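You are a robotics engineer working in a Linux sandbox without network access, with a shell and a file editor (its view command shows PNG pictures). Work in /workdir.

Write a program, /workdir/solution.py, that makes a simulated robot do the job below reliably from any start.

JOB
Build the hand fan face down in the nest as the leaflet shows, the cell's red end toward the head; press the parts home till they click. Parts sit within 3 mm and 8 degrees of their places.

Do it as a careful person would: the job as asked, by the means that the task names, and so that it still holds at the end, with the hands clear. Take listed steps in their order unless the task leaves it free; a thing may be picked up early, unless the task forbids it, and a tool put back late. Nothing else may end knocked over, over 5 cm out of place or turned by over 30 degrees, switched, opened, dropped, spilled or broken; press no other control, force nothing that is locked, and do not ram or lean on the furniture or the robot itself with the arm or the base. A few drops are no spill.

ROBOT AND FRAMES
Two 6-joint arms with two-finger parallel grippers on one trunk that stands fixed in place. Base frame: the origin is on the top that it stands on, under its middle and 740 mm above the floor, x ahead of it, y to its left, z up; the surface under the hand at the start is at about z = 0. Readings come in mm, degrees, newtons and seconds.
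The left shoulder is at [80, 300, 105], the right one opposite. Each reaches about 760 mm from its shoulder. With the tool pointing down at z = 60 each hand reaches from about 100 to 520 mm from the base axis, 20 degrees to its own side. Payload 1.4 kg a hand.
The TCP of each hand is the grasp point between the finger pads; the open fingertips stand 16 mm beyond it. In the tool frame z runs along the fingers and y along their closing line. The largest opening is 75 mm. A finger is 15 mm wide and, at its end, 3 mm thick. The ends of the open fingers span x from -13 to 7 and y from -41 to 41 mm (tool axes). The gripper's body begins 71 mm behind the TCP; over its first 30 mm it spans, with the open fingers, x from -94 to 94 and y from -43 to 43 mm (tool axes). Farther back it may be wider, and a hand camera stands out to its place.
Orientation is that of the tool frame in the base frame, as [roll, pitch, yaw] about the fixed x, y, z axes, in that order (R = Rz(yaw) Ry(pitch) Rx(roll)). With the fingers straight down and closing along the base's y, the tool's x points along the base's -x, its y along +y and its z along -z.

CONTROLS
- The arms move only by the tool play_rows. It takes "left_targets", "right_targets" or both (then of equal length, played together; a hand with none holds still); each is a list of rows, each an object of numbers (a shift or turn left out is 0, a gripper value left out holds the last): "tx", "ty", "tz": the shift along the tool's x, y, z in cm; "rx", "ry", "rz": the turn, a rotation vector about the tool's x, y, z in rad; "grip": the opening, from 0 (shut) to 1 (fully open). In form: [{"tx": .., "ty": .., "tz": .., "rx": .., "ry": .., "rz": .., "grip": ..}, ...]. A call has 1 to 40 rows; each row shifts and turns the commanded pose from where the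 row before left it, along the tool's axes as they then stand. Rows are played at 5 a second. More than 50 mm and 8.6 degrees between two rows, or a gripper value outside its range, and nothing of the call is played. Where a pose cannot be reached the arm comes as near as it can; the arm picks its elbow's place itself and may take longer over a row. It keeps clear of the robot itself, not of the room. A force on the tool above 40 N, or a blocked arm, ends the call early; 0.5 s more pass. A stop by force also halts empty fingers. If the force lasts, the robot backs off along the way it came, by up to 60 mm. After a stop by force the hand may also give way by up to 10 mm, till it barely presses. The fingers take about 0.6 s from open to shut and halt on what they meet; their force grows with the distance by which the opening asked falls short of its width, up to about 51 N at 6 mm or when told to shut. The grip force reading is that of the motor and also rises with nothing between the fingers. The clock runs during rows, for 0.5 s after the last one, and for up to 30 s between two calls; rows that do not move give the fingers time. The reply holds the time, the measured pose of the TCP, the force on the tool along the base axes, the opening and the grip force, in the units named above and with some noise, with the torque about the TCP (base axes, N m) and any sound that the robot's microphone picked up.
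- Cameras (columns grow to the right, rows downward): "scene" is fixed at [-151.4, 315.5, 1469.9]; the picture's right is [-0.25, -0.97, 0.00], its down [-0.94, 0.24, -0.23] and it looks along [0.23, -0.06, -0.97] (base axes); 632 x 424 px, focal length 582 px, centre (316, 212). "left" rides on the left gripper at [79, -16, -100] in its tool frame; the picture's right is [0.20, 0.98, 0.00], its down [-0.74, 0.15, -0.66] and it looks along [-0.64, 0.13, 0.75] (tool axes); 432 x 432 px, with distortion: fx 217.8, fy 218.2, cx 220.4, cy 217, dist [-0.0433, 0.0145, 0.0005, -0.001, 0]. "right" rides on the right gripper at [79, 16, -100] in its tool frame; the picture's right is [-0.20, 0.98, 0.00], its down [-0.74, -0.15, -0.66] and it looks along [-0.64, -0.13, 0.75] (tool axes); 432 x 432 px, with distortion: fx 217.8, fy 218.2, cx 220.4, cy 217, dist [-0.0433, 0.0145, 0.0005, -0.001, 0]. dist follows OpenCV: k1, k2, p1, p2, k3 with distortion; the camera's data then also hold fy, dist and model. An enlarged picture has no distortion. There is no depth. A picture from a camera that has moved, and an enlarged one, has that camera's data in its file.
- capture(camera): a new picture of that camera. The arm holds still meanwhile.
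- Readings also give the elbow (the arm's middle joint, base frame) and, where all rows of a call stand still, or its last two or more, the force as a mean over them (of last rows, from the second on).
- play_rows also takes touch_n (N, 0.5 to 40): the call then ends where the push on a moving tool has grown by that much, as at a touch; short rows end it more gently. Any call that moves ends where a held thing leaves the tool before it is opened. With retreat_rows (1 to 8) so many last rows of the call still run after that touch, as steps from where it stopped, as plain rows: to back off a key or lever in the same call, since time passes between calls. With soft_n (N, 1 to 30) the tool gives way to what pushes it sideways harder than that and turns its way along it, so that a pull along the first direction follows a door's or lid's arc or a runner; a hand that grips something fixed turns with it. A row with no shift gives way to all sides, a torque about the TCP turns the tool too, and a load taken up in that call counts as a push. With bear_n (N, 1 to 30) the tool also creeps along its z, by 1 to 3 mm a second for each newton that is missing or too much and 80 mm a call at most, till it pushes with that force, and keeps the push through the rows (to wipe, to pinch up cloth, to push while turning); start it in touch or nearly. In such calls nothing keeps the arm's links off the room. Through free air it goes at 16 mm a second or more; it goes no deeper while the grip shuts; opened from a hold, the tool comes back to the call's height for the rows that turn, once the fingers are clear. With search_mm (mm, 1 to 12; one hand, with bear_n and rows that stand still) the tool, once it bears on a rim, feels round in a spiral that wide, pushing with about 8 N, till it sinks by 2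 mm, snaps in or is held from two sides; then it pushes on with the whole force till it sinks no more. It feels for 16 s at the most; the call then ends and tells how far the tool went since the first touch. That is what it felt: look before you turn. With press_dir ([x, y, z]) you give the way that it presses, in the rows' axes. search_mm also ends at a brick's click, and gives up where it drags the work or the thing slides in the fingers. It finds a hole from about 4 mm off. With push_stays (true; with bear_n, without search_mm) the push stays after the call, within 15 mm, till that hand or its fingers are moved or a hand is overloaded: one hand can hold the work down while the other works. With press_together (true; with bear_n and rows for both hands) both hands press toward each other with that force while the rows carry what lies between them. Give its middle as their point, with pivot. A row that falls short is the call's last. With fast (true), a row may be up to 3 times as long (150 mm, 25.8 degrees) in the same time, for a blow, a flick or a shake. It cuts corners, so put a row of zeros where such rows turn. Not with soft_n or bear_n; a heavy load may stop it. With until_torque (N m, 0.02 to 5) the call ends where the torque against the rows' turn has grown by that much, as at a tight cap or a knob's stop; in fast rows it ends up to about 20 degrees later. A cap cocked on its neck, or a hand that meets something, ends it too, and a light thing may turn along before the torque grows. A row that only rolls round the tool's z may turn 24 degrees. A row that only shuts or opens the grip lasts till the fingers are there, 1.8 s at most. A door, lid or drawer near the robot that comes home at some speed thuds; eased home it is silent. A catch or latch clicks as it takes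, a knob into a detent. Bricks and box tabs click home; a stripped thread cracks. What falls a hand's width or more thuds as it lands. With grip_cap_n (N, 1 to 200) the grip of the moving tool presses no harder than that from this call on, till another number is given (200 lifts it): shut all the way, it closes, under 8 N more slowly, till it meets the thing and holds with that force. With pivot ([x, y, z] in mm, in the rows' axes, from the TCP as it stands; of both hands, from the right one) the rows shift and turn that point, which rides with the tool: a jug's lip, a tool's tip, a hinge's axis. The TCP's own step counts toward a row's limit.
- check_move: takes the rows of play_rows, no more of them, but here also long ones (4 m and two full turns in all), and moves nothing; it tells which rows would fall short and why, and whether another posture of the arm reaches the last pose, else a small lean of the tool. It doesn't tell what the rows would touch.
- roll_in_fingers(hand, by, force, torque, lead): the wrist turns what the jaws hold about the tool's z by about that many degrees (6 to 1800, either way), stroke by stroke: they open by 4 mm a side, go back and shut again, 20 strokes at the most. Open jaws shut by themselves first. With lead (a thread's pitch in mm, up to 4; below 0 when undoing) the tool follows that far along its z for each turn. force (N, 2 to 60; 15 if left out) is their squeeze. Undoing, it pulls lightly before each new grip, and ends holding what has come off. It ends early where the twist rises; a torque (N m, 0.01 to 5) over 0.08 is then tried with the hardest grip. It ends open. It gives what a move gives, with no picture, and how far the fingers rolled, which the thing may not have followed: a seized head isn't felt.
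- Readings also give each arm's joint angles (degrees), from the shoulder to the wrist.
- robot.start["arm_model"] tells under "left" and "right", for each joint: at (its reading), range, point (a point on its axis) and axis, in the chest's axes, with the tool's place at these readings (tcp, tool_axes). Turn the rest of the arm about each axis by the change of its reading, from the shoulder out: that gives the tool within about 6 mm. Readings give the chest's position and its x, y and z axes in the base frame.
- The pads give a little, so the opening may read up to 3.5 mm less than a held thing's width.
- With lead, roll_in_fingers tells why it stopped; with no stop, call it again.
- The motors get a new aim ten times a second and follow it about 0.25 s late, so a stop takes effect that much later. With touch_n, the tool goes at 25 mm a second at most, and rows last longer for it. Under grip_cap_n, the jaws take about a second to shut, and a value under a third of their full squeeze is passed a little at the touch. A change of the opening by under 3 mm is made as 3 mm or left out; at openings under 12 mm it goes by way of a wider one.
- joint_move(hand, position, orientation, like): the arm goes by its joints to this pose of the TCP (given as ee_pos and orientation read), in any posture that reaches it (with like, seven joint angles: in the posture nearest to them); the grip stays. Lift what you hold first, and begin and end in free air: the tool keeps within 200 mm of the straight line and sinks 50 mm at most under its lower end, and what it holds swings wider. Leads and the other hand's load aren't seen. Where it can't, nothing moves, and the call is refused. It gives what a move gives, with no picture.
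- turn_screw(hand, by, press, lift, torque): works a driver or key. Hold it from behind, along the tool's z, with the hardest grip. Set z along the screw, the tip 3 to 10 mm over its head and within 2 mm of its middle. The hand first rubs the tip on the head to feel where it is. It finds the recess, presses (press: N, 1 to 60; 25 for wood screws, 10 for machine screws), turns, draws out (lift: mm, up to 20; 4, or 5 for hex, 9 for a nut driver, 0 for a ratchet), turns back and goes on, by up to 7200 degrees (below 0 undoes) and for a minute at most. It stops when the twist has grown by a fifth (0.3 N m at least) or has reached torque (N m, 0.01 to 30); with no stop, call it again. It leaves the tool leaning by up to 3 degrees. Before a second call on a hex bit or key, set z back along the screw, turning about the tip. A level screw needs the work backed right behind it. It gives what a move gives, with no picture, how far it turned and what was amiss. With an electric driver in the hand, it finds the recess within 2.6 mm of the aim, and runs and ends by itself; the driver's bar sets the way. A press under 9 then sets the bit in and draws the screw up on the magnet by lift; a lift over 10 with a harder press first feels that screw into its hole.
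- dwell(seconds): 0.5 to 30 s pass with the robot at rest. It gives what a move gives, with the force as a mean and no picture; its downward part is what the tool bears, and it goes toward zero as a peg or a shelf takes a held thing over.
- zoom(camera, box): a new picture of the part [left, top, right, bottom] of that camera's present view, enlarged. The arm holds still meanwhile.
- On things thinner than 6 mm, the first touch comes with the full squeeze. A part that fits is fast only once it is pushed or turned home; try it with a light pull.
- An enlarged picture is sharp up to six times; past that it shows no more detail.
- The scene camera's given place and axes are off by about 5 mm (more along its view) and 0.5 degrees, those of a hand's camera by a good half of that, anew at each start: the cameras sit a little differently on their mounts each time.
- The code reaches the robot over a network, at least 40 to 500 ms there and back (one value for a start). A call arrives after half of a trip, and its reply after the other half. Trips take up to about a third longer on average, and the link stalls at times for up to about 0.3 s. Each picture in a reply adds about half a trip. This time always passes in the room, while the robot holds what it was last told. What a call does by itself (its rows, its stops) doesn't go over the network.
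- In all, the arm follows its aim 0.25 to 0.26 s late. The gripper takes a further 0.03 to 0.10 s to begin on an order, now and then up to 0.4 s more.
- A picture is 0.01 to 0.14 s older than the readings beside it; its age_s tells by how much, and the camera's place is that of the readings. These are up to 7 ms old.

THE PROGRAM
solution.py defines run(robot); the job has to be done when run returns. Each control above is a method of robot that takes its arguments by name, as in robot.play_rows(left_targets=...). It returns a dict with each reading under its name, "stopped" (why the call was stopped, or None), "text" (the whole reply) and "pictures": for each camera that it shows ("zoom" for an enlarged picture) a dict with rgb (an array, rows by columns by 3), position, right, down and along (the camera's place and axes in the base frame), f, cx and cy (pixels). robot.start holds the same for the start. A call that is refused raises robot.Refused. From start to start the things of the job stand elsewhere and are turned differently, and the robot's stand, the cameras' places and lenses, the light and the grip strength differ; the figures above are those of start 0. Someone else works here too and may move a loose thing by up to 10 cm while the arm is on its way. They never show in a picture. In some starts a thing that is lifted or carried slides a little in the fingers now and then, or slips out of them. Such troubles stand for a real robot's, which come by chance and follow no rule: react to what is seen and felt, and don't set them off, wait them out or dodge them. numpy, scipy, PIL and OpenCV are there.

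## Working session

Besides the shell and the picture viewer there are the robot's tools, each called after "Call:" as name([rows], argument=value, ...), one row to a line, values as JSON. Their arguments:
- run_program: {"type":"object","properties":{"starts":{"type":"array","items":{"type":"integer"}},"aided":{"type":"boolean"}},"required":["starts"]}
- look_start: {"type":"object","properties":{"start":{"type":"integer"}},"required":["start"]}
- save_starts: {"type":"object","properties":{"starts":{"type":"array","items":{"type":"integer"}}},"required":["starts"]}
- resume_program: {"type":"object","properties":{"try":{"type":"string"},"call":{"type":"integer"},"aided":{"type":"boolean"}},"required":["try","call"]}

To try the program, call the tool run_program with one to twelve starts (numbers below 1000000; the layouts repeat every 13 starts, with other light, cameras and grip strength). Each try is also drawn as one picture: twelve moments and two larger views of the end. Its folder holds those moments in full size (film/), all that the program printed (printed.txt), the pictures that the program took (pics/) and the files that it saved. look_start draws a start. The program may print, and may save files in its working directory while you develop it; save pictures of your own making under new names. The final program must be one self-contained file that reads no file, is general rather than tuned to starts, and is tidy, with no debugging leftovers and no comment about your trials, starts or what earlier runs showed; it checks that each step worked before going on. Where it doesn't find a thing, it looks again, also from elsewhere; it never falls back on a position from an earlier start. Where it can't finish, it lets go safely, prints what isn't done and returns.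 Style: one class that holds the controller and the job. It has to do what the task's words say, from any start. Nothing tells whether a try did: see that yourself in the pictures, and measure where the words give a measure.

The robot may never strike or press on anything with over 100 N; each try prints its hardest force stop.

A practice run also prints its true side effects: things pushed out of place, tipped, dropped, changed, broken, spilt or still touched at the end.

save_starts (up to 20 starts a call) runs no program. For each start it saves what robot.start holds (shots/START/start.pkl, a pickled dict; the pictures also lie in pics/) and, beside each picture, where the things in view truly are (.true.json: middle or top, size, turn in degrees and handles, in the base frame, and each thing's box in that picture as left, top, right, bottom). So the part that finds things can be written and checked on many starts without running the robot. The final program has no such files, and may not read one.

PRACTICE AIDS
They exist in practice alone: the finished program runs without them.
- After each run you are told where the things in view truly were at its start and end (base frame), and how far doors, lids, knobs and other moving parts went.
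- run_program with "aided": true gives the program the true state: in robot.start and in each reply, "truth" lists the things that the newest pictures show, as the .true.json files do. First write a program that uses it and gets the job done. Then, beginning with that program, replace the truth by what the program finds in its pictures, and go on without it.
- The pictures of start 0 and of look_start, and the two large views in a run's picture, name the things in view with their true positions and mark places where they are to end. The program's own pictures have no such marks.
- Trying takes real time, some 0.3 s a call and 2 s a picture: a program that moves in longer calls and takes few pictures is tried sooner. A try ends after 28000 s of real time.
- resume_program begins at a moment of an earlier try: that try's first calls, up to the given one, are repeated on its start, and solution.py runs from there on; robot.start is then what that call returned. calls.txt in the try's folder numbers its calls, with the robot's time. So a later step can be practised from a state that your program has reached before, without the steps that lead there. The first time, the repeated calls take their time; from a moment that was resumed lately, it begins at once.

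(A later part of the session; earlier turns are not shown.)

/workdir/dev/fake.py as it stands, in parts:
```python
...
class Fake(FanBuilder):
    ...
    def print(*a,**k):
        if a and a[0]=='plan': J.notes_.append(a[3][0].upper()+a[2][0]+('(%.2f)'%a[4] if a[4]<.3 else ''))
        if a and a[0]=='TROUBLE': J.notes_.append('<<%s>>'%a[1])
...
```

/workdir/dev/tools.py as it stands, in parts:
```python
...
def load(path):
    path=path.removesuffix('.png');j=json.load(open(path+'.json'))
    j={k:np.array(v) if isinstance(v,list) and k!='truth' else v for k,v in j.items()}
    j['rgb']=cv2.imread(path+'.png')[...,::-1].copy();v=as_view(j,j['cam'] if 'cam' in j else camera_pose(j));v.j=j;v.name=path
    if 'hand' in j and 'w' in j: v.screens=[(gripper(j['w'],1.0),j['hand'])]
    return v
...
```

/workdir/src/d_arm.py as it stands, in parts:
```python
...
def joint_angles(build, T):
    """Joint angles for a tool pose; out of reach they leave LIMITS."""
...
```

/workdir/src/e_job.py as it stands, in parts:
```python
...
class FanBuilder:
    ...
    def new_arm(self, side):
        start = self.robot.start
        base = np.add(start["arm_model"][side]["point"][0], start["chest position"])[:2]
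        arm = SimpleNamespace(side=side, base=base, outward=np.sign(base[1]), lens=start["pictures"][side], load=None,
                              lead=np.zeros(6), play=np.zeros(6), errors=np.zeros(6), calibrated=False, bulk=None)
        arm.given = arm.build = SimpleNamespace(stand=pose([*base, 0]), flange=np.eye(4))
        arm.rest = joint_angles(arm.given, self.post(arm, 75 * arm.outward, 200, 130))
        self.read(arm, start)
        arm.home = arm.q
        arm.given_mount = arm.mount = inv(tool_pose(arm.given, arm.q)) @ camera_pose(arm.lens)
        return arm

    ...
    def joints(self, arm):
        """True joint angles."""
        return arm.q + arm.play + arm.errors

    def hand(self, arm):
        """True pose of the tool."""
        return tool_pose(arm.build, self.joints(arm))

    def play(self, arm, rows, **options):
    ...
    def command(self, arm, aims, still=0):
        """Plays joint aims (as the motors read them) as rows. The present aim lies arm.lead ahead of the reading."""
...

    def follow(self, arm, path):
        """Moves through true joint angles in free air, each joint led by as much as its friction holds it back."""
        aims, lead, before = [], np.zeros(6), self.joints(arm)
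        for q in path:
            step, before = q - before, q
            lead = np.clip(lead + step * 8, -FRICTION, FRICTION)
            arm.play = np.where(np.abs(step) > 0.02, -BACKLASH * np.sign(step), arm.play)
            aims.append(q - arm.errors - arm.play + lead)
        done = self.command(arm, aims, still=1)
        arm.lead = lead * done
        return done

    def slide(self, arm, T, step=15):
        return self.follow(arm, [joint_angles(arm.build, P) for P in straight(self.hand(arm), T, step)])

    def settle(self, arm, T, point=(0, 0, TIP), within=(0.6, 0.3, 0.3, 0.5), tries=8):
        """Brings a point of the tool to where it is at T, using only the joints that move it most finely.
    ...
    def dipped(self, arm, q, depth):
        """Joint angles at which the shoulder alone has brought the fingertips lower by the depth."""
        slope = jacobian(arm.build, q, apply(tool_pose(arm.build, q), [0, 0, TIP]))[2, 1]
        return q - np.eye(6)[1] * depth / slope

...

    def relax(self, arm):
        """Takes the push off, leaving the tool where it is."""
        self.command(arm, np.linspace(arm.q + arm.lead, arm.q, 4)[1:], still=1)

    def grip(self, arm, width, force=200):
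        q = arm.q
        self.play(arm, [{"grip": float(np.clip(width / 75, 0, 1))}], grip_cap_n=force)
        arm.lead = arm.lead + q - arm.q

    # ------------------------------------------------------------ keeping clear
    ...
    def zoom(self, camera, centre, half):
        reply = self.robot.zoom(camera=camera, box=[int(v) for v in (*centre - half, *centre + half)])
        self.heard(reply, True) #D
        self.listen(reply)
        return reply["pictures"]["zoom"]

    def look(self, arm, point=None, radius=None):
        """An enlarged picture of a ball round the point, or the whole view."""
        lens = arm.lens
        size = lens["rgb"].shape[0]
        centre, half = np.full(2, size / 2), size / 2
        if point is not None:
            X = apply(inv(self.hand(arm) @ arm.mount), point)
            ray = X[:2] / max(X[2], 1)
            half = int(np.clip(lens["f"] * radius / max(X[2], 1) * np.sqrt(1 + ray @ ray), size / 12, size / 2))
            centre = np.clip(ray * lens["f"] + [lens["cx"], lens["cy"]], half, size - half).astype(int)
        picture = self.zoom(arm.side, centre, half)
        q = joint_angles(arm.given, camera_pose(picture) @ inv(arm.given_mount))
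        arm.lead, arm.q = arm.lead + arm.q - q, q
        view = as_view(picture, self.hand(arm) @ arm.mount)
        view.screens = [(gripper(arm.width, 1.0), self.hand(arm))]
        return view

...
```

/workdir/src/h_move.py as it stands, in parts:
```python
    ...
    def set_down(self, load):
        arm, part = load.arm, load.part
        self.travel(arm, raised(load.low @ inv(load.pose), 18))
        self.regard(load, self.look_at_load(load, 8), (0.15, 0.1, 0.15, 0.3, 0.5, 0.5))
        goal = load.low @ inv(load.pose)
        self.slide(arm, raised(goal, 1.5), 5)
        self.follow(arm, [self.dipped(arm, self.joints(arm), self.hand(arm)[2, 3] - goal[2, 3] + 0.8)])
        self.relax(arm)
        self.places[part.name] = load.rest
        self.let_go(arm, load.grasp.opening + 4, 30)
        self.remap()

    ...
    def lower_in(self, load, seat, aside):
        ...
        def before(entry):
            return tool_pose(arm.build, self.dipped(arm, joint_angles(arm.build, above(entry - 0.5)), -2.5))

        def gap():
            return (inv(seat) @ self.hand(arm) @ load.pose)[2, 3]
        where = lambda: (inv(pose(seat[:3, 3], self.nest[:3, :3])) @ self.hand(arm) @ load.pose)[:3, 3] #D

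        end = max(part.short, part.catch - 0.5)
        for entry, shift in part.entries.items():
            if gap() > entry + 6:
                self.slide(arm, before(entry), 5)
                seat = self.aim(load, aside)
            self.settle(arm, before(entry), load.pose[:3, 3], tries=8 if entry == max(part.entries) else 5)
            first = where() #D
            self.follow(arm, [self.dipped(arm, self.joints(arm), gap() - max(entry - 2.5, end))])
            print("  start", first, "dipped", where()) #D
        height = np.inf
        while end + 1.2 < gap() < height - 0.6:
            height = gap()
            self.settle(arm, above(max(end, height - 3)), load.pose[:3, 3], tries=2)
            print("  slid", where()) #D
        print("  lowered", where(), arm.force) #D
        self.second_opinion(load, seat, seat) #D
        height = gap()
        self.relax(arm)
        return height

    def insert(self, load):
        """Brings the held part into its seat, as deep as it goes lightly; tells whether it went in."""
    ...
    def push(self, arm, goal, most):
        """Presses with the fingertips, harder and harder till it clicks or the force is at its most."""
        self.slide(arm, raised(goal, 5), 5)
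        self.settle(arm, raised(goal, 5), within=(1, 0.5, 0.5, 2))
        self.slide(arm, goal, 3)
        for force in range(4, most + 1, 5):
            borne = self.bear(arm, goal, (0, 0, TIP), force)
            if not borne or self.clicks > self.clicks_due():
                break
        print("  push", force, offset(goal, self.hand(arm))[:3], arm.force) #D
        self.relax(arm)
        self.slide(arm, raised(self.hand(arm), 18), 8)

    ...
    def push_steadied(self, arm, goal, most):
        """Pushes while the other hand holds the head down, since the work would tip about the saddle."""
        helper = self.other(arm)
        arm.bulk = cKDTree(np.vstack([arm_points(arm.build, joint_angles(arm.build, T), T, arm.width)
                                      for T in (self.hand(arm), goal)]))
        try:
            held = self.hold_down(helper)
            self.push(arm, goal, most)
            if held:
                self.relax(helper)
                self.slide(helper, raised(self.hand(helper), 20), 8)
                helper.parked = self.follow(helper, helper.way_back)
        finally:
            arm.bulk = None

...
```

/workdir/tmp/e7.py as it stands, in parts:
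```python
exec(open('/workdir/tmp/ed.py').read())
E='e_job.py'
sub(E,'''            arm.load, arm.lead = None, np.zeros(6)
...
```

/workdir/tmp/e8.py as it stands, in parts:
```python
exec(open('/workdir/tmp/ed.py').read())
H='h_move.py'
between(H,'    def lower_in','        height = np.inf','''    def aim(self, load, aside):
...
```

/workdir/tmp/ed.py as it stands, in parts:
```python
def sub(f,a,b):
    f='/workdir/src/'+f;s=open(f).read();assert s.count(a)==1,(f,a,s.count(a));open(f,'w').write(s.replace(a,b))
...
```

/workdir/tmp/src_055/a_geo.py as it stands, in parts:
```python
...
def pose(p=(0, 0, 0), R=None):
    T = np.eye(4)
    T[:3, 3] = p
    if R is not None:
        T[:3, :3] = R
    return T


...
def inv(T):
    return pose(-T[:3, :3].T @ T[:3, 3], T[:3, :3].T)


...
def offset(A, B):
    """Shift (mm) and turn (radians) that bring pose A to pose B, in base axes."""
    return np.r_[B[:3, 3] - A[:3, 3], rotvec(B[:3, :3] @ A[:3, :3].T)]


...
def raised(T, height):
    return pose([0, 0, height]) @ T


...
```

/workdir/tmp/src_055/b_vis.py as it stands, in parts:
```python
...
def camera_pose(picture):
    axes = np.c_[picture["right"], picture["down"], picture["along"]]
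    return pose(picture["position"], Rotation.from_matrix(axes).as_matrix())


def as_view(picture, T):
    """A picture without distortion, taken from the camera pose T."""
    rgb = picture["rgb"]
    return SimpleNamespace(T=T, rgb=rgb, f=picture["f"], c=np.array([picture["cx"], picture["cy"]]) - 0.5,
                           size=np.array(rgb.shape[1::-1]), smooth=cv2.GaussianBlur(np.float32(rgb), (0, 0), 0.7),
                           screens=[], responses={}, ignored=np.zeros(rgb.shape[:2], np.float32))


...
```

```bash
cd /workdir && cat src/g_plan* src/z_run* && sed -n 120,220p src/c_models*
```

```text
    # ------------------------------------------------------------ choosing hand and grasp

    def comfort(self, arm, T, opening):
        """How much room the arm has at a pose: 0 where it cannot be taken, 1 where there is plenty."""
        q = joint_angles(arm.build, T)
        over = self.eased(arm, raised(T, 45))
        joints = min(room_in_joints(arm, q), room_in_joints(arm, over))
        if joints < 2.5:
            return 0
        near = min(room_from_self(arm, q, opening), room_from_self(arm, over, opening))
        if near < 4:
            return 0
        body = next((share for margin, share in ((21, 1), (12, 0.8), (6, 0.4))
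                     if self.body_room(arm, q, T, opening, margin) > 6), 0)
        tips = body and next((share for margin, share in ((6, 1), (3, 0.9), (1, 0.5))
                              if self.finger_room(T, opening, margin) > 1), 0)
        failures = sum(np.abs(offset(T, F) * [1, 1, 1, 40, 40, 40]).max() < 10 for F in self.failed)
        return 0.5 ** failures * body * tips * min(1, near / 15) * min(1, 0.6 + joints / 25) * (1 - abs(q[5]) / 900)

    def best_turn(self, arm, part, T, grasp, opening):
        """The most comfortable of the poses that look the same as T, for this grasp."""
        turns = part.turns if upright(T) else [np.eye(4)]
        return max(((self.comfort(arm, T @ S @ grasp.pose, opening), T @ S) for S in turns), key=lambda o: o[0])

    def seat_of(self, part):
        return self.built[part.host] @ pose(part.seat)

    def puts(self, part):
        """Hands and grasps that can bring the part to its seat, with their comfort and the seat's turn."""
        self.remap(without=(part.name, "nest"))
        options = [(arm, grasp, *self.best_turn(arm, part, self.nest @ self.seat_of(part), grasp, grasp.width + 5))
                   for arm in self.arms for grasp in part.grasps]
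        self.remap(without=(part.name,))
        return [(arm, grasp, ease * (1 - grasp.lean / 60), seat) for arm, grasp, ease, seat in options if ease]

    def direct(self, part, T, puts):
        """The best way from the pose T straight into the seat."""
        options = [SimpleNamespace(ease=ease * pick, part=part, arm=arm, grasp=grasp, start=start,
                                   seat=inv(self.nest) @ seat)
                   for arm, grasp, ease, seat in puts if upright(T)
                   for pick, start in [self.best_turn(arm, part, T, grasp, grasp.opening)] if pick]
        return max(options, key=lambda o: o.ease, default=None)

    def free_spots(self, part, origin):
        """Bare places on the mat for a part, the handiest first."""
        bare = ndimage.binary_closing(self.mat, iterations=8) & (self.maps[0][::MAT_CELL, ::MAT_CELL] < 0)
        room = ndimage.distance_transform_edt(bare)[::5, ::5] * MAT_CELL - part.radius
        points = mat_points()[::5, ::5]
        merit = np.minimum(room, 40) * 6 - np.abs(np.linalg.norm(points[..., :2] - self.arms[0].base, axis=-1) - 260)
        merit -= 0.3 * sum(np.linalg.norm(points - T[:3, 3], axis=-1) for T in (origin, self.nest))
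        return points[room > 12][np.argsort(-merit[room > 12])]

    def carries(self, part, T):
        """Sets of grasps that move a part lying at T, each with the poses in which it is then let go and rests."""
        standing = part.rests[0]
        if upright(T) or len(part.rests) == 1:
            straight_down = [grasp for grasp in (*part.grasps, *part.handles) if not grasp.lean]
            leaned = [leaning(grasp, lean) for grasp in straight_down for lean in (0, 15, -15, 28, -28, 36)]
            ways = [(leaned, standing, standing)]
        else:
            ways = [(part.raisers, spin("x", 26), standing), (part.shifters, part.rests[1], part.rests[1])]
        return ways + [([narrowed(grasp) for grasp in grasps], held, rest) for grasps, held, rest in ways]

    def picks(self, part, T, grasps):
        """The ways to take the part at T with one of the grasps, the best first."""
        ways = [SimpleNamespace(ease=ease * (1 - grasp.lean / 90), part=part, arm=arm, grasp=grasp, start=start,
                                seat=None)
                for arm in self.arms for grasp in grasps
                for ease, start in [self.best_turn(arm, part, T, grasp, grasp.opening)] if ease]
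        return sorted(ways, key=lambda way: -way.ease)

    def relay(self, part, T, puts):
        """The best way to a spot on the mat from which the part gets on: upright, or in reach of a good grasp."""
        for grasps, held, rest in self.carries(part, T):
            for way in self.picks(part, T, grasps)[:6]:
                if self.choose_spot(part, way, held, rest, puts):
                    return way
        return None

    def choose_spot(self, part, way, held, rest, puts):
        """Adds to a way the pose in which the part is let go and the one in which it comes to rest."""
        options = []
        tips = apply(held @ way.grasp.pose, both_fingers(way.grasp.opening))
        lift = max(-apply(held, part.shape.V)[:, 2].min(), 0.6 - tips[:, 2].min())
        for spot in self.free_spots(part, way.start):
            if len(options) > 25:
                break
            for a in range(0, 360, 30):
                place = pose(spot) @ spin("z", a) @ pose([*-apply(rest, part.middle)[:2], 0])
                low = raised(place @ held, lift)
                ease = self.comfort(way.arm, low @ way.grasp.pose, way.grasp.opening)
                if ease > 0.5 and upright(rest):
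                    onward = self.direct(part, place @ rest, puts)
                    options += [(ease * onward.ease, low, place @ rest)] if onward else []
                elif ease > 0.5:
                    onward = max(self.comfort(self.arms[0], place @ rest @ grasp.pose, grasp.opening)
                                 for grasp in part.raisers)
                    options += [(ease * onward, low, place @ rest)] if onward else []
        if options:
            _, way.low, way.rest = max(options, key=lambda o: o[0])
        return bool(options)

    def fallen_in(self, part, T, puts):
        """The way for a part that already lies about in its seat, if it does."""
        for arm, grasp, ease, seat in sorted(puts, key=lambda put: -put[2]):
            for S in part.turns:
                miss = offset(seat, T @ S)
                if np.linalg.norm(miss[:2]) < 4 and miss[2] < 8 and abs(np.degrees(miss[5])) < 9:
                    del self.places[part.name]
                    return SimpleNamespace(ease=1, part=part, arm=arm, grasp=grasp, start=None,
                                           seat=inv(self.nest) @ seat)
        return None

    def plan(self, part):
        """The best next way for a loose part, if a grasp reaches it."""
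        puts, T = self.puts(part), self.places[part.name]
        way = self.fallen_in(part, T, puts) or self.direct(part, T, puts)
        if way is None or way.ease < 0.12:
            way = self.relay(part, T, puts) or way
        self.remap()
        return way

    def pointings(self, arm, point, leans, step):
        """Poses that set a shut hand's lowest corner on a point, each with that corner."""
        tips = grid([0, -6.3, 6.5], [0], [TIP])
        for lean, aside, roll in grid(leans, range(-40, 41, step), range(-90, 91, 30)):
            T = self.post(arm, self.bearing(arm, point), 0, 0, lean) @ spin("x", aside) @ spin("z", roll)
            corner = tips[np.argmin(np.round(tips @ T[2, :3] / 2))]
            T[:3, 3] += point - apply(T, corner)
            yield T, corner

    def plan_nudge(self, part):
        """A push along the mat that brings a part within reach of a grasp: hand, first pose, corner and shift."""
        T, beside = self.places[part.name], self.maps[3]
        V, middle = apply(T, part.shape.V), apply(T, part.middle)
        self.remap(without=(part.name,))
        gains = []
        for shift in [rot("z", a) @ [40, 0, 0] for a in range(0, 360, 20)]:
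            if max(self.maps[0][cells(V + share * shift)].max() for share in (0.3, 0.6, 0.9, 1.2)) < 0:
                ways = self.picks(part, pose(shift) @ T, self.carries(part, T)[-1][0])
                gains += [(way.ease, shift) for way in ways[:1]]
        for _, shift in sorted(gains, key=lambda gain: -gain[0]):
            point = np.append((middle + unit(shift) * (((V - middle) @ unit(shift)).min() - 13))[:2], 2)
            options = [(-P[2, 2] * min(self.comfort(arm, pose(s * shift) @ P, 0) for s in (0, 0.6, 1.2)), arm, P, corner)
                       for arm in self.arms for P, corner in self.pointings(arm, point, range(-45, 46, 15), 20)
                       if headroom(beside, apply(P, both_fingers(0))) > 0 and self.comfort(arm, P, 0)]
            ease, arm, P, corner = max(options, key=lambda o: o[0], default=[0] * 4)
            if ease:
                self.remap()
                return arm, P, corner, 1.2 * shift
        raise RuntimeError("no grasp reaches the " + part.name)


def run(robot):
    FanBuilder(robot).run()
                 for d, x, a, b in sections for z in [TIP - d + m * (d == 0)]])
    return [(V, F), (V * [1, -1, 1], F[:, ::-1])]


def gripper(width, margin):
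    return solid(fingers(width, margin) + [box(-94, 12, -70, 70, -95, -56), box(-80, 5, -45, 45, -200, -95)])


# ---------------------------------------------------------------- the parts, in the leaflet's order


def holds(tip, width, headings=(0,), leans=(0,), slack=9, squeeze=200, rest=np.eye(4)):
    """Grasps with the middle of the fingertips at a point of the part as it rests; at heading 0 they close along y."""
    return [SimpleNamespace(pose=inv(rest) @ pose(tip) @ spin("z", a) @ DOWN @ spin("y", lean) @ pose([0, 0, -TIP]),
                            width=width, opening=min(width + slack, 74), lean=abs(lean), squeeze=squeeze)
            for a in headings for lean in leans]


def leaning(grasp, lean):
    """The grasp with the hand leaning further about its closing line, and a little higher for it."""
    T = pose([0, 0, 3.5 * abs(np.sin(np.radians(lean)))]) @ grasp.pose @ pose([0, 0, TIP]) @ spin("y", lean)
    return SimpleNamespace(**{**vars(grasp), "pose": T @ pose([0, 0, -TIP]), "lean": abs(lean)})


def narrowed(grasp):
    """The grasp for a tight spot."""
    return SimpleNamespace(**{**vars(grasp), "opening": grasp.width + 4})


def new_part(name, shape, period=360, catch=0, **more):
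    """A thing that looks the same after each period of turn about its z.

    host, seat: the nest or the earlier part that takes it, and its place there. twist: how far it may sit turned.
    entries: heights above the seat at which it meets its guides, each with the shift toward the head that clears it.
    catch: height at which it waits to be clicked home. overhangs: whether that push is beyond the saddle.
    waits, play: its pose over the seat when let go, and how much that varies. slop: how far aside a push still helps.
    short: height at which the fingers have to let go. release: height under which they may.
    grasps: holds to fit it with. handles: more holds to move it with. presses: where fingertips push it home.
    rests: how it can lie. raisers, shifters: holds to stand it up from its side, and to move it as it lies.
    tint: a colour test and points that pass it. near, fell: where it was lost, and the pose that it fell from.
    let_in: the way by which it came into its seat."""
    low, high = shape.V.min(0), shape.V.max(0)
    usual = dict(catch=catch, release=max(catch, 1.5) + 1, short=0, overhangs=False, twist=7, handles=[],
                 waits=np.eye(4), play=(0.4, 0.4, 3, 2, 2, 2), slop=2.5, rests=[np.eye(4)], tint=None, near=None,
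                 fell=None, let_in=None)
    return SimpleNamespace(name=name, shape=shape, period=period, turns=[spin("z", a) for a in range(0, 360, period)],
                           middle=(low + high) / 2, radius=np.linalg.norm(shape.V - (low + high) / 2, axis=1).max(),
                           **{**usual, **more})


def new_parts():
    along, across, any_way = (0, 180), (90, 270), range(0, 360, 30)
    square, round_ = 90, 15
    side, slants = pose([0, 0, 7.6]) @ spin("x", 90), (0, 15, -15, 28, -28, 35, -35)
    return [
        new_part("front housing", housing(), host="nest", seat=(0, 0, 8.8), entries={7.7: 0}, twist=1.2,
                 grasps=holds((0, 0, 12), 59, (60, 75, 90, 105, 120, 240, 255, 270, 285, 300), (0, 15, -15), 14),
                 handles=holds((0, 0, 5), 59, (0, 30, 150, 180, 210, 330), slack=14),
                 presses=[holds((0, 0, 26), 55.5, (70, 90, 110, 250, 270, 290))]),
        new_part("cooler tile", tile(), square, host="front housing", seat=(0, 0, 6.25), entries={5.7: 0}, short=4.2,
                 release=7.3, tint=(pale, *grid([-3, 3], [-3, 3], [3.85])),
                 grasps=holds((0, 0, 1.3), 20), presses=[holds((0, 0, 4), 0)]),
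        new_part("heat sink", heat_sink(), square, host="front housing", seat=(0, 0, 10.25), entries={2: 0}, catch=0.7,
                 grasps=holds((0, 0, 3.5), 20), presses=[holds((0, 0, 9), 15, (0, 30, 60))]),
        new_part("motor", motor(), round_, host="heat sink", seat=(0, 0, 3), entries={6: 0}, catch=2,
                 grasps=holds((0, 0, 7.5), 15), presses=[holds((0, 0, 13), 6)], rests=[np.eye(4), side],
                 raisers=holds((0, -6, 5.6), 15, [90], [-31], rest=side)
                 + holds((0, -6, 5.6), 15, [270], [31], rest=side),
                 shifters=[hold for y in (-6, -10, -3) for hold in holds((0, y, 5.6), 15, across, slants, rest=side)]
                 + holds((0, -10.5, 4.5), 21, along, slants, squeeze=20, rest=side)),
        new_part("rotor", rotor(), 72, host="motor", seat=(0, 0, 14), entries={6.3: 0}, catch=2,
                 grasps=holds((0, 0, 13.3), 18, (0, 18, 36, 54)), presses=[holds((0, 0, 16.6), 0, (0, 36))]),
        new_part("frame", frame(), host="nest", seat=(0, 0, 23), entries={10: 0, 4.5: 0}, catch=1,
                 grasps=holds((0, -55, 6), 34, across, (0, 15, -15)),
                 handles=holds((0, -85, 6), 34, across) + holds((0, -30, 6), 34, across),
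                 presses=[holds((0, 0, 17), 47, (60, 90, 120, 240, 270, 300))]),
        new_part("driver board", board(), host="frame", seat=(0, -40.8, 8.6), entries={6.5: 0, 3: -0.8}, catch=1.1,
                 release=2.2,
                 tint=(red, *grid([-10.3], [-2, 0, 2], [4.45])), presses=[holds((0, 0, 9.2), 0, any_way)],
                 grasps=holds((0, 0, 5.3), 11.6, across, slack=7) + holds((0, 0, 4), 11.6, along, slack=7)),
        new_part("cell", cell(), host="frame", seat=(0, -86.7, 2), entries={13: 0.6, 10.3: -0.5}, catch=5,
                 tint=(red, *grid([-4, 0, 4], [26.5], [18])),
                 grasps=holds((0, 0, 7), 18, across), presses=[holds((0, 0, 18.4), 0, any_way)],
                 handles=holds((0, -22, 4), 18, across) + holds((0, 21, 4), 18, across) + holds((0, 0, 5), 65, along)),
        new_part("cell clamp", clamp(), 180, host="frame", seat=(0, -85.3, 9.84), entries={3: 0.9}, catch=1,
                 grasps=holds((0, 0, 5), 25, [90]), handles=holds((0, 0, 6), 14.2),
                 presses=[holds((0, 0, 11.4), 0, any_way)]),
        new_part("wire loop", wire_loop(), host="frame", seat=(0, -141.2, 8.5), entries={3.3: -1.3}, catch=2.2,
                 overhangs=True, waits=pose([0, 0, 1.2]) @ spin("x", 4.5), play=(1, 1.5, 0.3, 1.5, 0.5, 2), slop=1.3,
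                 grasps=holds((0, -1, -0.5), 28.6, across, (0, 15, -15)) + holds((0, -1, 0.3), 28.6, across),
                 presses=[holds((0, 10.5, 4.3), 22.5, across)]),
        new_part("back shell", shell(), host="frame", seat=(0, 0, 13), entries={14.5: 0, 5: 0}, catch=2.4,
                 rests=[pose([0, 0, 14.7]) @ spin("x", 6.3)],
                 grasps=holds((0, -66, 2), 33.8, [90], (0, -15), squeeze=12)
                 + holds((0, -48, 2), 33.8, [270], (0, 15, -15), squeeze=12),
                 handles=holds((0, -85, 2), 33.8, across, squeeze=12),
                 presses=[holds((0, 0, 31), 55.5, any_way), holds((0, -85, 11.65), 15, any_way)]),
        new_part("grille", grille(), round_, host="back shell", seat=(0, 0, 24.3), entries={7: 0},
                 grasps=holds((0, 0, 6.5), 14), presses=[holds((0, 0, 13), 0)]),
        new_part("trim ring", trim_ring(), round_, host="back shell", seat=(0, 0, 27.4), entries={4: 0}, catch=1.5,
                 grasps=holds((0, 0, 5), 59, slack=14, squeeze=20), presses=[holds((0, 0, 11), 52)])]
```

```bash
cd /workdir && cat src/f_find* && cat dev/devlib.py dev/full.py
```

```text
    # ------------------------------------------------------------ finding the parts

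    def blobs(self, view):
        """Patches on the mat that nothing known accounts for, the largest first."""
        uv = np.stack(np.meshgrid(*map(np.arange, view.size)), -1)
        floor, bare = ground(view, uv), green(view)
        scale = view.f / max(np.linalg.norm(floor[len(uv) // 2, len(uv) // 2] - view.T[:3, 3]), 1)
        brush = round_kernel(int(np.clip(2.5 * scale, 2, 8)))
        hidden = screened(view)
        hidden[[0, -1]] = hidden[:, [0, -1]] = 1
        known = self.no_mat[cells(floor)] | (np.linalg.norm(floor - view.T[:3, 3], axis=-1) > 700)
        for shape, T in [(self.mast, np.eye(4)), *self.standing()]:
            known |= silhouette(view, shape, T)
        dark = view.smooth.max(2) < 110
        for arm in self.arms:
            known |= dark & (np.abs(floor[..., :2] - arm.base) < (42, 106)).all(-1)
        hidden, known = cv2.dilate(hidden, round_kernel(3)), cv2.dilate(known, brush)
        odd = cv2.morphologyEx(np.uint8(~bare) & ~(hidden | known), cv2.MORPH_OPEN, np.ones((2, 2)))
        count, labels, stats, _ = cv2.connectedComponentsWithStats(cv2.morphologyEx(odd, cv2.MORPH_CLOSE, brush))
        found = []
        for k in 1 + np.flatnonzero(stats[1:, 4] > 20):
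            mask = np.uint8(labels == k)
            centre, size = cv2.minEnclosingCircle(cv2.findNonZero(mask))
            point = ground(view, centre, 8)
            scale = pixels_per_mm(view, point)
            border = cv2.dilate(mask, round_kernel(2)) > mask
            sized = 6 < size / scale < 130 and stats[k, 4] / scale ** 2 > 60
            if sized and known[border].mean() < 0.45 and bare[border].mean() > 0.3:
                found.append(SimpleNamespace(mask=mask > 0, centre=centre, point=point, radius=size / scale,
                                             cut=hidden[border].mean() > 0.03))
        return sorted(found, key=lambda blob: -blob.radius)

    def locate(self, view, part, poses, radius, sigma=(5, 5, 1.5, 1, 1, 6), screens=(), tries=4):
        """The best fit of a part near one of the poses."""
        cell = max(0.7, part.radius / 35, 1.3 * part.shape.gleam)
        guesses = [T for T in search(view, part.shape, poses, radius, cell, screens, 4 * tries) if tinted(view, part, T)]
        return best_fit(view, part.shape, guesses[:tries], sigma, 1.2 * cell, screens, count=600)

    def lying_at(self, part, point, rest, height):
        """Poses of a part at rest with its middle over the point, turned every way."""
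        middle = apply(rest, part.middle)
        period = part.period if upright(rest) else 360
        step = 15 if period == 15 else int(np.clip(150 / part.radius, 4, 10))
        over = pose([*-middle[:2], 0]) @ rest
        return [pose([*point[:2], height]) @ spin("z", a) @ over for a in range(0, period, step)]

    def identify(self, view, blob):
        """Notes which thing the blob is and where that lies; tells whether it is a thing of the job."""
        bare, options = green(view), []
        for part in self.things.values():
            if part.name in self.built or not 0.6 < part.radius / blob.radius < 2:
                continue
            for rest in part.rests:
                point = ground(view, blob.centre, apply(rest, part.middle)[2])
                poses = self.lying_at(part, point, rest, 0)
                seen = self.locate(view, part, poses, 5 + 0.3 * part.radius, screens=self.fixed())
                if seen.met < 0.42 or abs(seen.T[2, 3] - rest[2, 3]) > 9:
                    continue
                covered = silhouette(view, part.shape, seen.T)
                hull = cv2.fillConvexPoly(covered * 0, cv2.convexHull(cv2.findNonZero(covered)), 1)
                explained = cv2.dilate(hull, round_kernel(5))[blob.mask].mean()
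                filled = 1 - bare[covered > 0].mean()
                print("   ", part.name, "%.2f %.2f %.2f z%.1f" % (seen.met, explained, filled, seen.T[2, 3] - rest[2, 3])) #D
                if explained > 0.7 and filled > 0.3:
                    options.append((seen.met + explained + filled / 2, part, at_height(view, part, seen.T, rest[2, 3])))
        if not options:
            return False
        score, part, T = max(options, key=lambda o: o[0])
        if part.name not in self.places or score > part.score - 0.15:
            self.places[part.name], part.score = T, score
            print("found", part.name, T[:3, 3], round(heading(T)), round(score, 2)) #D
        return True

    def fixed(self):
        return [(self.assembly, self.nest)]

    def scan(self, arm, tried):
        """Takes a wide look and a close one at everything new in it. What stays unclear is noted as a doubt."""
        view = self.look(arm)
        self.note_mat(view, 650)
        self.remap()
        self.keep(view, "wide") #D
        for blob in self.blobs(view):
            if blob.cut or sum(np.linalg.norm(blob.point - point) < 12 for point in tried) > 2:
                self.doubts.append((blob.point, blob.radius))
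                continue
            near = self.look(arm, blob.point, 1.25 * blob.radius + 15)
            self.keep(near, "blob") #D
            print("  blob", blob.point, round(blob.radius, 1)) #D
            tried.append(blob.point)
            close = [other for other in self.blobs(near) if np.linalg.norm(other.point - blob.point) < blob.radius]
            if close and not self.identify(near, close[0]):
                self.doubts.append((blob.point, blob.radius))
        if "pallet" in self.places:
            self.scan_pallet(arm, view)
        self.remap()
        for part in self.missing():
            if part.fell is not None and unscreened(view, part.near + grid([-30, 30], [-30, 30], [-15])).all():
                self.scan_heap(arm, part)

    def scan_pallet(self, arm, view):
        for point in apply(self.places["pallet"], grid(PEDESTALS, [0], [14])):
            missing = [part for part in self.missing() if part.name in ("cooler tile", "driver board", "wire loop")]
            if not missing or any(np.linalg.norm(T[:3, 3] - point) < 10 for T in self.places.values()):
                continue
            self.doubts.append((point, 20))
            if unscreened(view, point + grid([-20, 20], [-20, 20], [0])).all():
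                near = self.look(arm, point, 30)
                self.keep(near, "pedestal") #D
                fits = [(self.locate(near, part, self.lying_at(part, point, np.eye(4), 14), 8), part)
                        for part in missing]
                seen, part = max(fits, key=lambda f: f[0].met)
                print("  pedestal", [(f[1].name, round(float(f[0].met), 2)) for f in fits]) #D
                if seen.met > 0.46:
                    self.places[part.name], part.score = at_height(near, part, seen.T, 14), 2

    def scan_heap(self, arm, part):
        """Seeks a fallen part below where it fell: it may lie askew and on top of other things."""
        under = self.maps[0][cells(part.near + grid(range(-30, 31, 6), range(-30, 31, 6), [0]))]
        levels = np.unique(np.round(np.percentile(under[under < 80], (10, 50, 90)) / 8)) * 8
        view = self.look(arm, [*part.near[:2], levels.mean() + part.middle[2]], part.radius + 45)
        self.keep(view, "heap " + part.name, near=part.near) #D
        nest_pose, _ = self.seat_in(view, part, np.eye(4), ())
        view = ignoring(view, [(self.assembly, nest_pose), *self.standing(without=("nest",))])
        lean, fell = min(20, 500 / part.radius), heading(part.fell)
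        tilts = [spin("z", a) @ spin("x", lean) @ spin("z", -a) for a in range(0, 360, 60)]
        poses = [pose(apply(T, part.middle)) @ tilt @ pose(-apply(T, part.middle)) @ T
                 for rest in part.rests for level in levels for T in self.lying_at(part, part.near, rest, level)
                 if part.radius < 30 or abs(wrap(heading(T) - fell, part.period)) < 25 for tilt in [np.eye(4), *tilts]]
        seen = self.locate(view, part, poses, 40, (5, 5, 5, 8, 8, 6), tries=12)
        print("  heap", len(poses), seen.met, seen.T is not None and seen.T[:3].round(2).tolist()) #D
        if seen.met > 0.42:
            T = landed(view, part, seen.T, self.maps[0])
            print("  landed", T[:3, 3]) #D
            if abs(T[2, 3] - seen.T[2, 3]) < 7:
                self.places[part.name], part.score = T, 1.5
                self.remap()

    def missing(self):
        return [part for part in self.parts if part.name not in self.places and part.name not in self.built]

    def explained(self, point):
        """Whether a part is known to lie at the point."""
        boxes = [(self.things[name], apply(inv(T), point)) for name, T in self.places.items()
                 if name != "pallet" or point[2] < 13]
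        return any((np.abs(X - part.middle) < np.ptp(part.shape.V, axis=0) / 2 + 12).all() for part, X in boxes)

    def look_down_on(self, point, radius, before):
        """Brings a hand to where its camera sees the point steeply, and not from where it was seen before."""
        options = []
        for arm in self.arms:
            ring = point + min(radius + 10, 70) * np.array([(1, 0, 0), (0, 1, 0), (-1, 0, 0), (0, -1, 0)])
            for q in self.views_of(arm, ring, -0.15, 500):
                ray = (tool_pose(arm.build, q) @ arm.mount)[:3, 3] - point
                novelty = min([np.linalg.norm(ray + point - eye) for eye in before], default=150)
                merit = unit(ray)[2] - np.linalg.norm(ray) / 1500 + min(novelty, 150) / 500 - 0.1 * arm.parked
                options.append((merit, arm, tool_pose(arm.build, q)))
        for _, arm, T in sorted(options, key=lambda o: -o[0])[:3]:
            if self.reach(arm, T):
                self.grip(arm, 0)
                return arm
        return None

    def clear_up(self, wanted, tried):
        """Takes a better look at each doubtful place, twice at most, till the wanted parts are found."""
        visits = []
        while self.doubts and len(visits) < 16 and any(part.name not in self.places for part in wanted):
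            point, radius = self.doubts.pop(0)
            before = [eye for place, eye in visits if np.linalg.norm(place - point) < 45]
            if len(before) < 2 and not self.explained(point):
                print("doubt", point, radius) #D
                arm = self.look_down_on(point, radius, before)
                if arm:
                    visits.append((point, (self.hand(arm) @ arm.mount)[:3, 3]))
                    self.scan(arm, tried)
        self.doubts = []

    def survey(self):
        """Sweeps the hands' cameras over the bench till all parts are found."""
        tried = []
        for arm in self.arms:
            bearings = np.arange(-60, 101, 26) * arm.outward
            posts = [self.post(arm, b, 170, 150) for b in bearings]
            for T in posts + [self.post(arm, b, 250, 220, 24) for b in bearings[::-1]]:
                if self.missing() and self.airy(arm, joint_angles(arm.build, T), 12) and self.reach(arm, T):
                    self.grip(arm, 0)
                    self.scan(arm, tried)
            self.doubts.sort(key=lambda doubt: np.linalg.norm(doubt[0] - self.nest[:3, 3]))
            self.clear_up(self.missing(), tried)

    def forget(self, part, point, fell=None):
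        """Notes that a part has to be sought again, beginning at the point; it may have fallen from a pose."""
        part.near, part.fell, part.let_in = point, part.fell if fell is None else fell, None
        gone = [part.name]
        if point[2] > 10 and "pallet" in self.places and part.name in self.places:
            gone += [name for name, T in self.places.items() if name == "pallet" or abs(T[2, 3] - 14) < 0.1]
        self.places = {name: T for name, T in self.places.items() if name not in gone}

    def seek(self, part):
        """Looks for a part round where it last was, then all over the bench."""
        if part.near is not None:
            around = np.array([(0, 0), (80, 0), (0, 80), (-80, 0), (0, -80)])
            self.doubts = [(np.append(part.near[:2] + step, 8), 50) for step in around]
            self.clear_up([part], [])
        if part.name not in self.places and part.searches < 2:
            part.searches += 1
            self.survey()
        if part.name not in self.places:
            raise RuntimeError("the %s is not to be seen" % part.name)


import json, os, pickle, time, re, sys
np.set_printoptions(precision=2,suppress=True,linewidth=170)
NAMES={'front housing':'front housing','ceramic cooler tile':'cooler tile','round grille':'grille','copper heat sink':'heat sink','small motor':'motor','small rotor':'rotor','bare frame':'frame','driver board':'driver board','banded cell':'cell','cell clamp':'cell clamp','wire loop':'wire loop','open back shell':'back shell','trim ring':'trim ring','parts pallet':'pallet'}
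def save(name,view,**extra):
    os.makedirs('my',exist_ok=True)
    cv2.imwrite(f'my/{name}.png',view.rgb[...,::-1])
    json.dump(dict(f=view.f,cx=view.c[0]+.5,cy=view.c[1]+.5,cam=view.T)|extra,open(f'my/{name}.json','w'),default=lambda x:x.tolist())
def start_no(): return int(re.search(r'start(\d+)',os.getcwd()).group(1))
def truth():
    j=json.load(open(f'/workdir/shots/{start_no()%13}/pics/000_scene.true.json'));return {NAMES.get(t['name'],t['name']):t for t in j['things']}
_print=print
def print(*a,show=False):
    with open('log.txt','a') as f: _print(*[round(x,2) if isinstance(x,float) else x for x in a],file=f)
    if show: _print(*a)
class Counted:
    pics,most=0,90
    def __init__(s,r,n=0): s.r,s.n,s.start,s.Refused=r,n,r.start,r.Refused
    def __getattr__(s,k):
        f=getattr(s.r,k)
        def g(**kw):
            s.n+=1;s.pics+=k=='zoom'
            if s.pics>s.most: print('Stopped: DEV LIMIT');raise SystemExit
            return f(**kw)
        return g
def keep(self,view,name,**extra):
    if view.screens: extra|=dict(hand=view.screens[0][1],w=min(self.arms,key=lambda a:np.linalg.norm(self.hand(a)[:3,3]-view.T[:3,3])).width)
    save('%04d_%s'%(self.robot.n,name.replace(' ','_')),view,**extra)
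def heard(self,reply,only=False):
    if only and 'heard' not in reply['text']: return
    odd=[l for l in reply['text'].split('\n') if l and not re.match(r'(time|left_|right_|chest|stops so far|\w+ joints allow)',l)]
    if odd or reply['stopped']: print('  #%d'%self.robot.n,reply['stopped'] or '',' | '.join(odd)[:260])
def checkpoint(self,name,way=None):
    if name.startswith(('built','surveyed','ready')): self.robot.pics=0
    d={k:v for k,v in self.__dict__.items() if k not in('robot','maps','no_mat','mast','parts','things','assembly')}
    d['way']=way;d['notes']={n:{k:v for k,v in vars(p).items() if k in('score','near','fell')} for n,p in self.things.items()}
    d['arms']=[SimpleNamespace(**vars(A)|dict(load=A.load and SimpleNamespace(**vars(A.load)|dict(part=SimpleNamespace(name=A.load.part.name),arm=None)))) for A in self.arms];d['nest_sights']=[]
    pickle.dump((self.robot.n,d,self.robot.start),open('cp_%04d_%s.pk'%(self.robot.n,name.replace(' ','_')),'wb'));print('== checkpoint',self.robot.n,name,'t %.0f cpu %.0f'%(time.time()-T0,time.process_time()))
def drawn(self,view,items,name):
    im=cv2.resize(view.rgb[...,::-1],None,fx=1.5,fy=1.5,interpolation=cv2.INTER_CUBIC)
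    for k,(sh,T) in enumerate(items):
        e,s=visible(view,sh,T,[i for i in items if i[0] is not sh],[1500,400][k>0])
        for p in (project(view,apply(T,on_edges(sh,e,s)[0]))+.5)*1.5-.5: cv2.circle(im,tuple(np.int32(p*16)),12,[(0,255,255),(0,0,255)][k>0],-1,cv2.LINE_AA,4)
    os.makedirs('ov',exist_ok=True);cv2.imwrite('ov/%04d_%s.jpg'%(self.robot.n,name.replace(' ','_')),im)
FanBuilder.drawn=drawn
T0=time.time()
FanBuilder.keep,FanBuilder.heard,FanBuilder.checkpoint=keep,heard,checkpoint
def restore(robot,path):
    n,d,start=pickle.load(open(path,'rb'));R=Counted(robot,n);R.start=start;J=FanBuilder(R);J.__dict__.update(d)
    for n,p in J.things.items(): vars(p).update(J.notes[n])
    for A in J.arms:
        A.rest=joint_angles(A.given,J.post(A,75*A.outward,200,130));A.bulk=None
        if A.load: A.load.part=J.things[A.load.part.name];A.load.arm=A;A.load.unseen=0
    J.assembly=joined([(nest() if k=='nest' else J.things[k].shape,T) for k,T in J.built.items()]);J.remap();return J
def second_opinion(self,load,seat,nest):
    arm,part=load.arm,load.part
    view=self.look_at_load(load,20);P=self.hand(arm)@load.pose
    self.keep(view,'lowered '+part.name,seat=seat,nest=nest,part=P)
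    nest2,seat2=self.seat_in(view,part,load.seat,[(part.shape,P)])
    f=fit([(view,part.shape)],P,spread_of((.3,.2,.5,.5,1,1),self.hand(arm)),.6,[(self.assembly,nest2)],bloom=.1)
    self.drawn(view,[(self.assembly,nest2),(part.shape,f.T)],'lowered '+part.name)
    H=inv(pose(R=self.hand(arm)[:3,:3]@DOWN[:3,:3]))[:3,:3]
    print('  visual gap',H@(f.T[:3,3]-seat2[:3,3]),'encoder',H@(P[:3,3]-seat[:3,3]),'yaw %.1f'%heading(inv(seat2)@f.T),f.met)
FanBuilder.second_opinion=second_opinion
def run(robot):
    J=FanBuilder(Counted(robot))
    try: J.run()
    except SystemExit: _print('LIMIT')
    except Exception:
        import traceback;print(traceback.format_exc());_print('CRASH')
    _print(len(J.built)-1,'built')
```

```bash
cd /workdir && cat tmp/ed.py && cat > tmp/e1.py <<'EOF'
import sys; sys.path.insert(0,'tmp')
from ed import *
sub('e_job.py','''lead=np.zeros(6), play=np.zeros(6), errors=np.zeros(6), calibrated=False, bulk=None)''',
'''lead=np.zeros(6), sag=np.zeros(6), play=np.zeros(6), errors=np.zeros(6),
                              calibrated=False, bulk=None)''')
sub('e_job.py','''        arm.given_mount = arm.mount = inv''','''        arm.mount = inv''')
sub('e_job.py','''        picture = self.zoom(arm.side, centre, half)
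        q = joint_angles(arm.given, camera_pose(picture) @ inv(arm.given_mount))
        arm.lead, arm.q = arm.lead + arm.q - q, q
        view = as_view(picture, self.hand(arm) @ arm.mount)
''','''        self.stand(arm, {})
        view = as_view(self.zoom(arm.side, centre, half), self.hand(arm) @ arm.mount)
''')
sub('e_job.py','''    def grip(self, arm, width, force=200):
        q = arm.q
        self.play(arm, [{"grip": float(np.clip(width / 75, 0, 1))}], grip_cap_n=force)
        arm.lead = arm.lead + q - arm.q
''','''    def stand(self, arm, row, **options):
        """Plays a row that leaves the aim as it is, and reads where the tool has come to rest."""
        aim = arm.q + arm.lead
        self.play(arm, [row], **options)
        arm.lead = aim - arm.q

    def grip(self, arm, width, force=200):
        self.stand(arm, {"grip": float(np.clip(width / 75, 0, 1))}, grip_cap_n=force)
''')
sub('e_job.py','''        done = self.command(arm, aims, still=1)
        arm.lead = lead * done
        return done
''','''        done = self.command(arm, aims, still=1)
        self.rebase(arm, lead * done)
        return done
''')
sub('e_job.py','''            arm.lead = lead
        return False
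''','''            self.rebase(arm, lead)
        return False
''')
sub('e_job.py','''    def follow(self, arm, path):
''','''    def rebase(self, arm, lead):
        """Puts all that the aim is ahead by, beyond the given lead, down to sag: later aims then make up for it."""
        arm.sag, arm.lead = arm.sag + arm.lead - lead, lead

    def follow(self, arm, path):
''')
sub('e_job.py','''    def relax(self, arm):
        """Takes the push off, leaving the tool where it is."""
''','''    def relax(self, arm, sag):
        """Takes the push off, leaving the tool where it is; the sag is the one that the arm last had in free air."""
        self.rebase(arm, arm.lead + arm.sag - sag)
''')
sub('h_move.py','''        self.slide(arm, raised(goal, 1.5), 5)
        self.follow(arm, [self.dipped(arm, self.joints(arm), self.hand(arm)[2, 3] - goal[2, 3] + 0.8)])
        self.relax(arm)
''','''        self.slide(arm, raised(goal, 1.5), 5)
        sag = arm.sag
        self.follow(arm, [self.dipped(arm, self.joints(arm), self.hand(arm)[2, 3] - goal[2, 3] + 0.8)])
        self.relax(arm, sag)
''')
sub('h_move.py','''            if gap() > entry + 6:
                self.slide(arm, before(entry), 5)
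                seat = self.aim(load, aside)
            self.settle(arm, before(entry), load.pose[:3, 3], tries=8 if entry == max(part.entries) else 5)
''','''            free = entry == max(part.entries)
            if free or gap() > entry + 6:
                self.slide(arm, before(entry), 5)
                seat = self.aim(load, aside)
            self.settle(arm, before(entry), load.pose[:3, 3], tries=8 if free else 5)
            if free:
                sag = arm.sag
''')
sub('h_move.py','''        height = gap()
        self.relax(arm)
        return height
''','''        height = gap()
        print("  strain", arm.sag - sag) #D
        self.relax(arm, sag)
        print("  relaxed", where(), arm.force) #D
        return height
''')
sub('h_move.py','''        self.slide(arm, goal, 3)
        for force in range(4, most + 1, 5):''','''        self.slide(arm, goal, 3)
        sag = arm.sag
        for force in range(4, most + 1, 5):''')
sub('h_move.py','''        print("  push", force, offset(goal, self.hand(arm))[:3], arm.force) #D
        self.relax(arm)
''','''        print("  push", force, offset(goal, self.hand(arm))[:3], arm.force) #D
        self.relax(arm, sag)
''')
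sub('h_move.py','''                self.relax(helper)
''','''                self.relax(helper, helper.sag)
''')
EOF
python3 tmp/e1.py; grep -n "relax\|given_mount" src/* dev/*.py | head -20
```

```text
def sub(f,a,b):
    f='/workdir/src/'+f;s=open(f).read();assert s.count(a)==1,(f,a,s.count(a));open(f,'w').write(s.replace(a,b))
def between(f,a,b,new):
    f='/workdir/src/'+f;s=open(f).read();assert s.count(a)==1,(f,a,s.count(a));i=s.index(a);j=s.index(b,i+1) if b else len(s);open(f,'w').write(s[:i]+new+s[j:])
src/e_job.py:138:    def relax(self, arm, sag):
src/h_move.py:127:        self.relax(arm, sag)
src/h_move.py:199:        self.relax(arm, sag)
src/h_move.py:200:        print("  relaxed", where(), arm.force) #D
src/h_move.py:264:        self.relax(arm, sag)
src/h_move.py:299:                self.relax(helper, helper.sag)
dev/fake.py:18:    def relax(s,*a): pass
dev/t2.py:24:    pickle.dump(dict(sights=[(a.side,q,T,w) for a,q,T,w in J.nest_sights],arms={a.side:(a.base,a.errors,a.mount,a.finger_mount,a.given_mount) for a in J.arms},nest=J.nest),open('cal.pk','wb'))
dev/t4.py:24:    pickle.dump(dict(sights=[(a.side,q,T,w) for a,q,T,w in J.nest_sights],arms={a.side:(a.stand,a.errors,a.mount,a.finger_mount,a.given_mount) for a in J.arms},nest=J.nest,N0=N0),open('cal.pk','wb'))
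```

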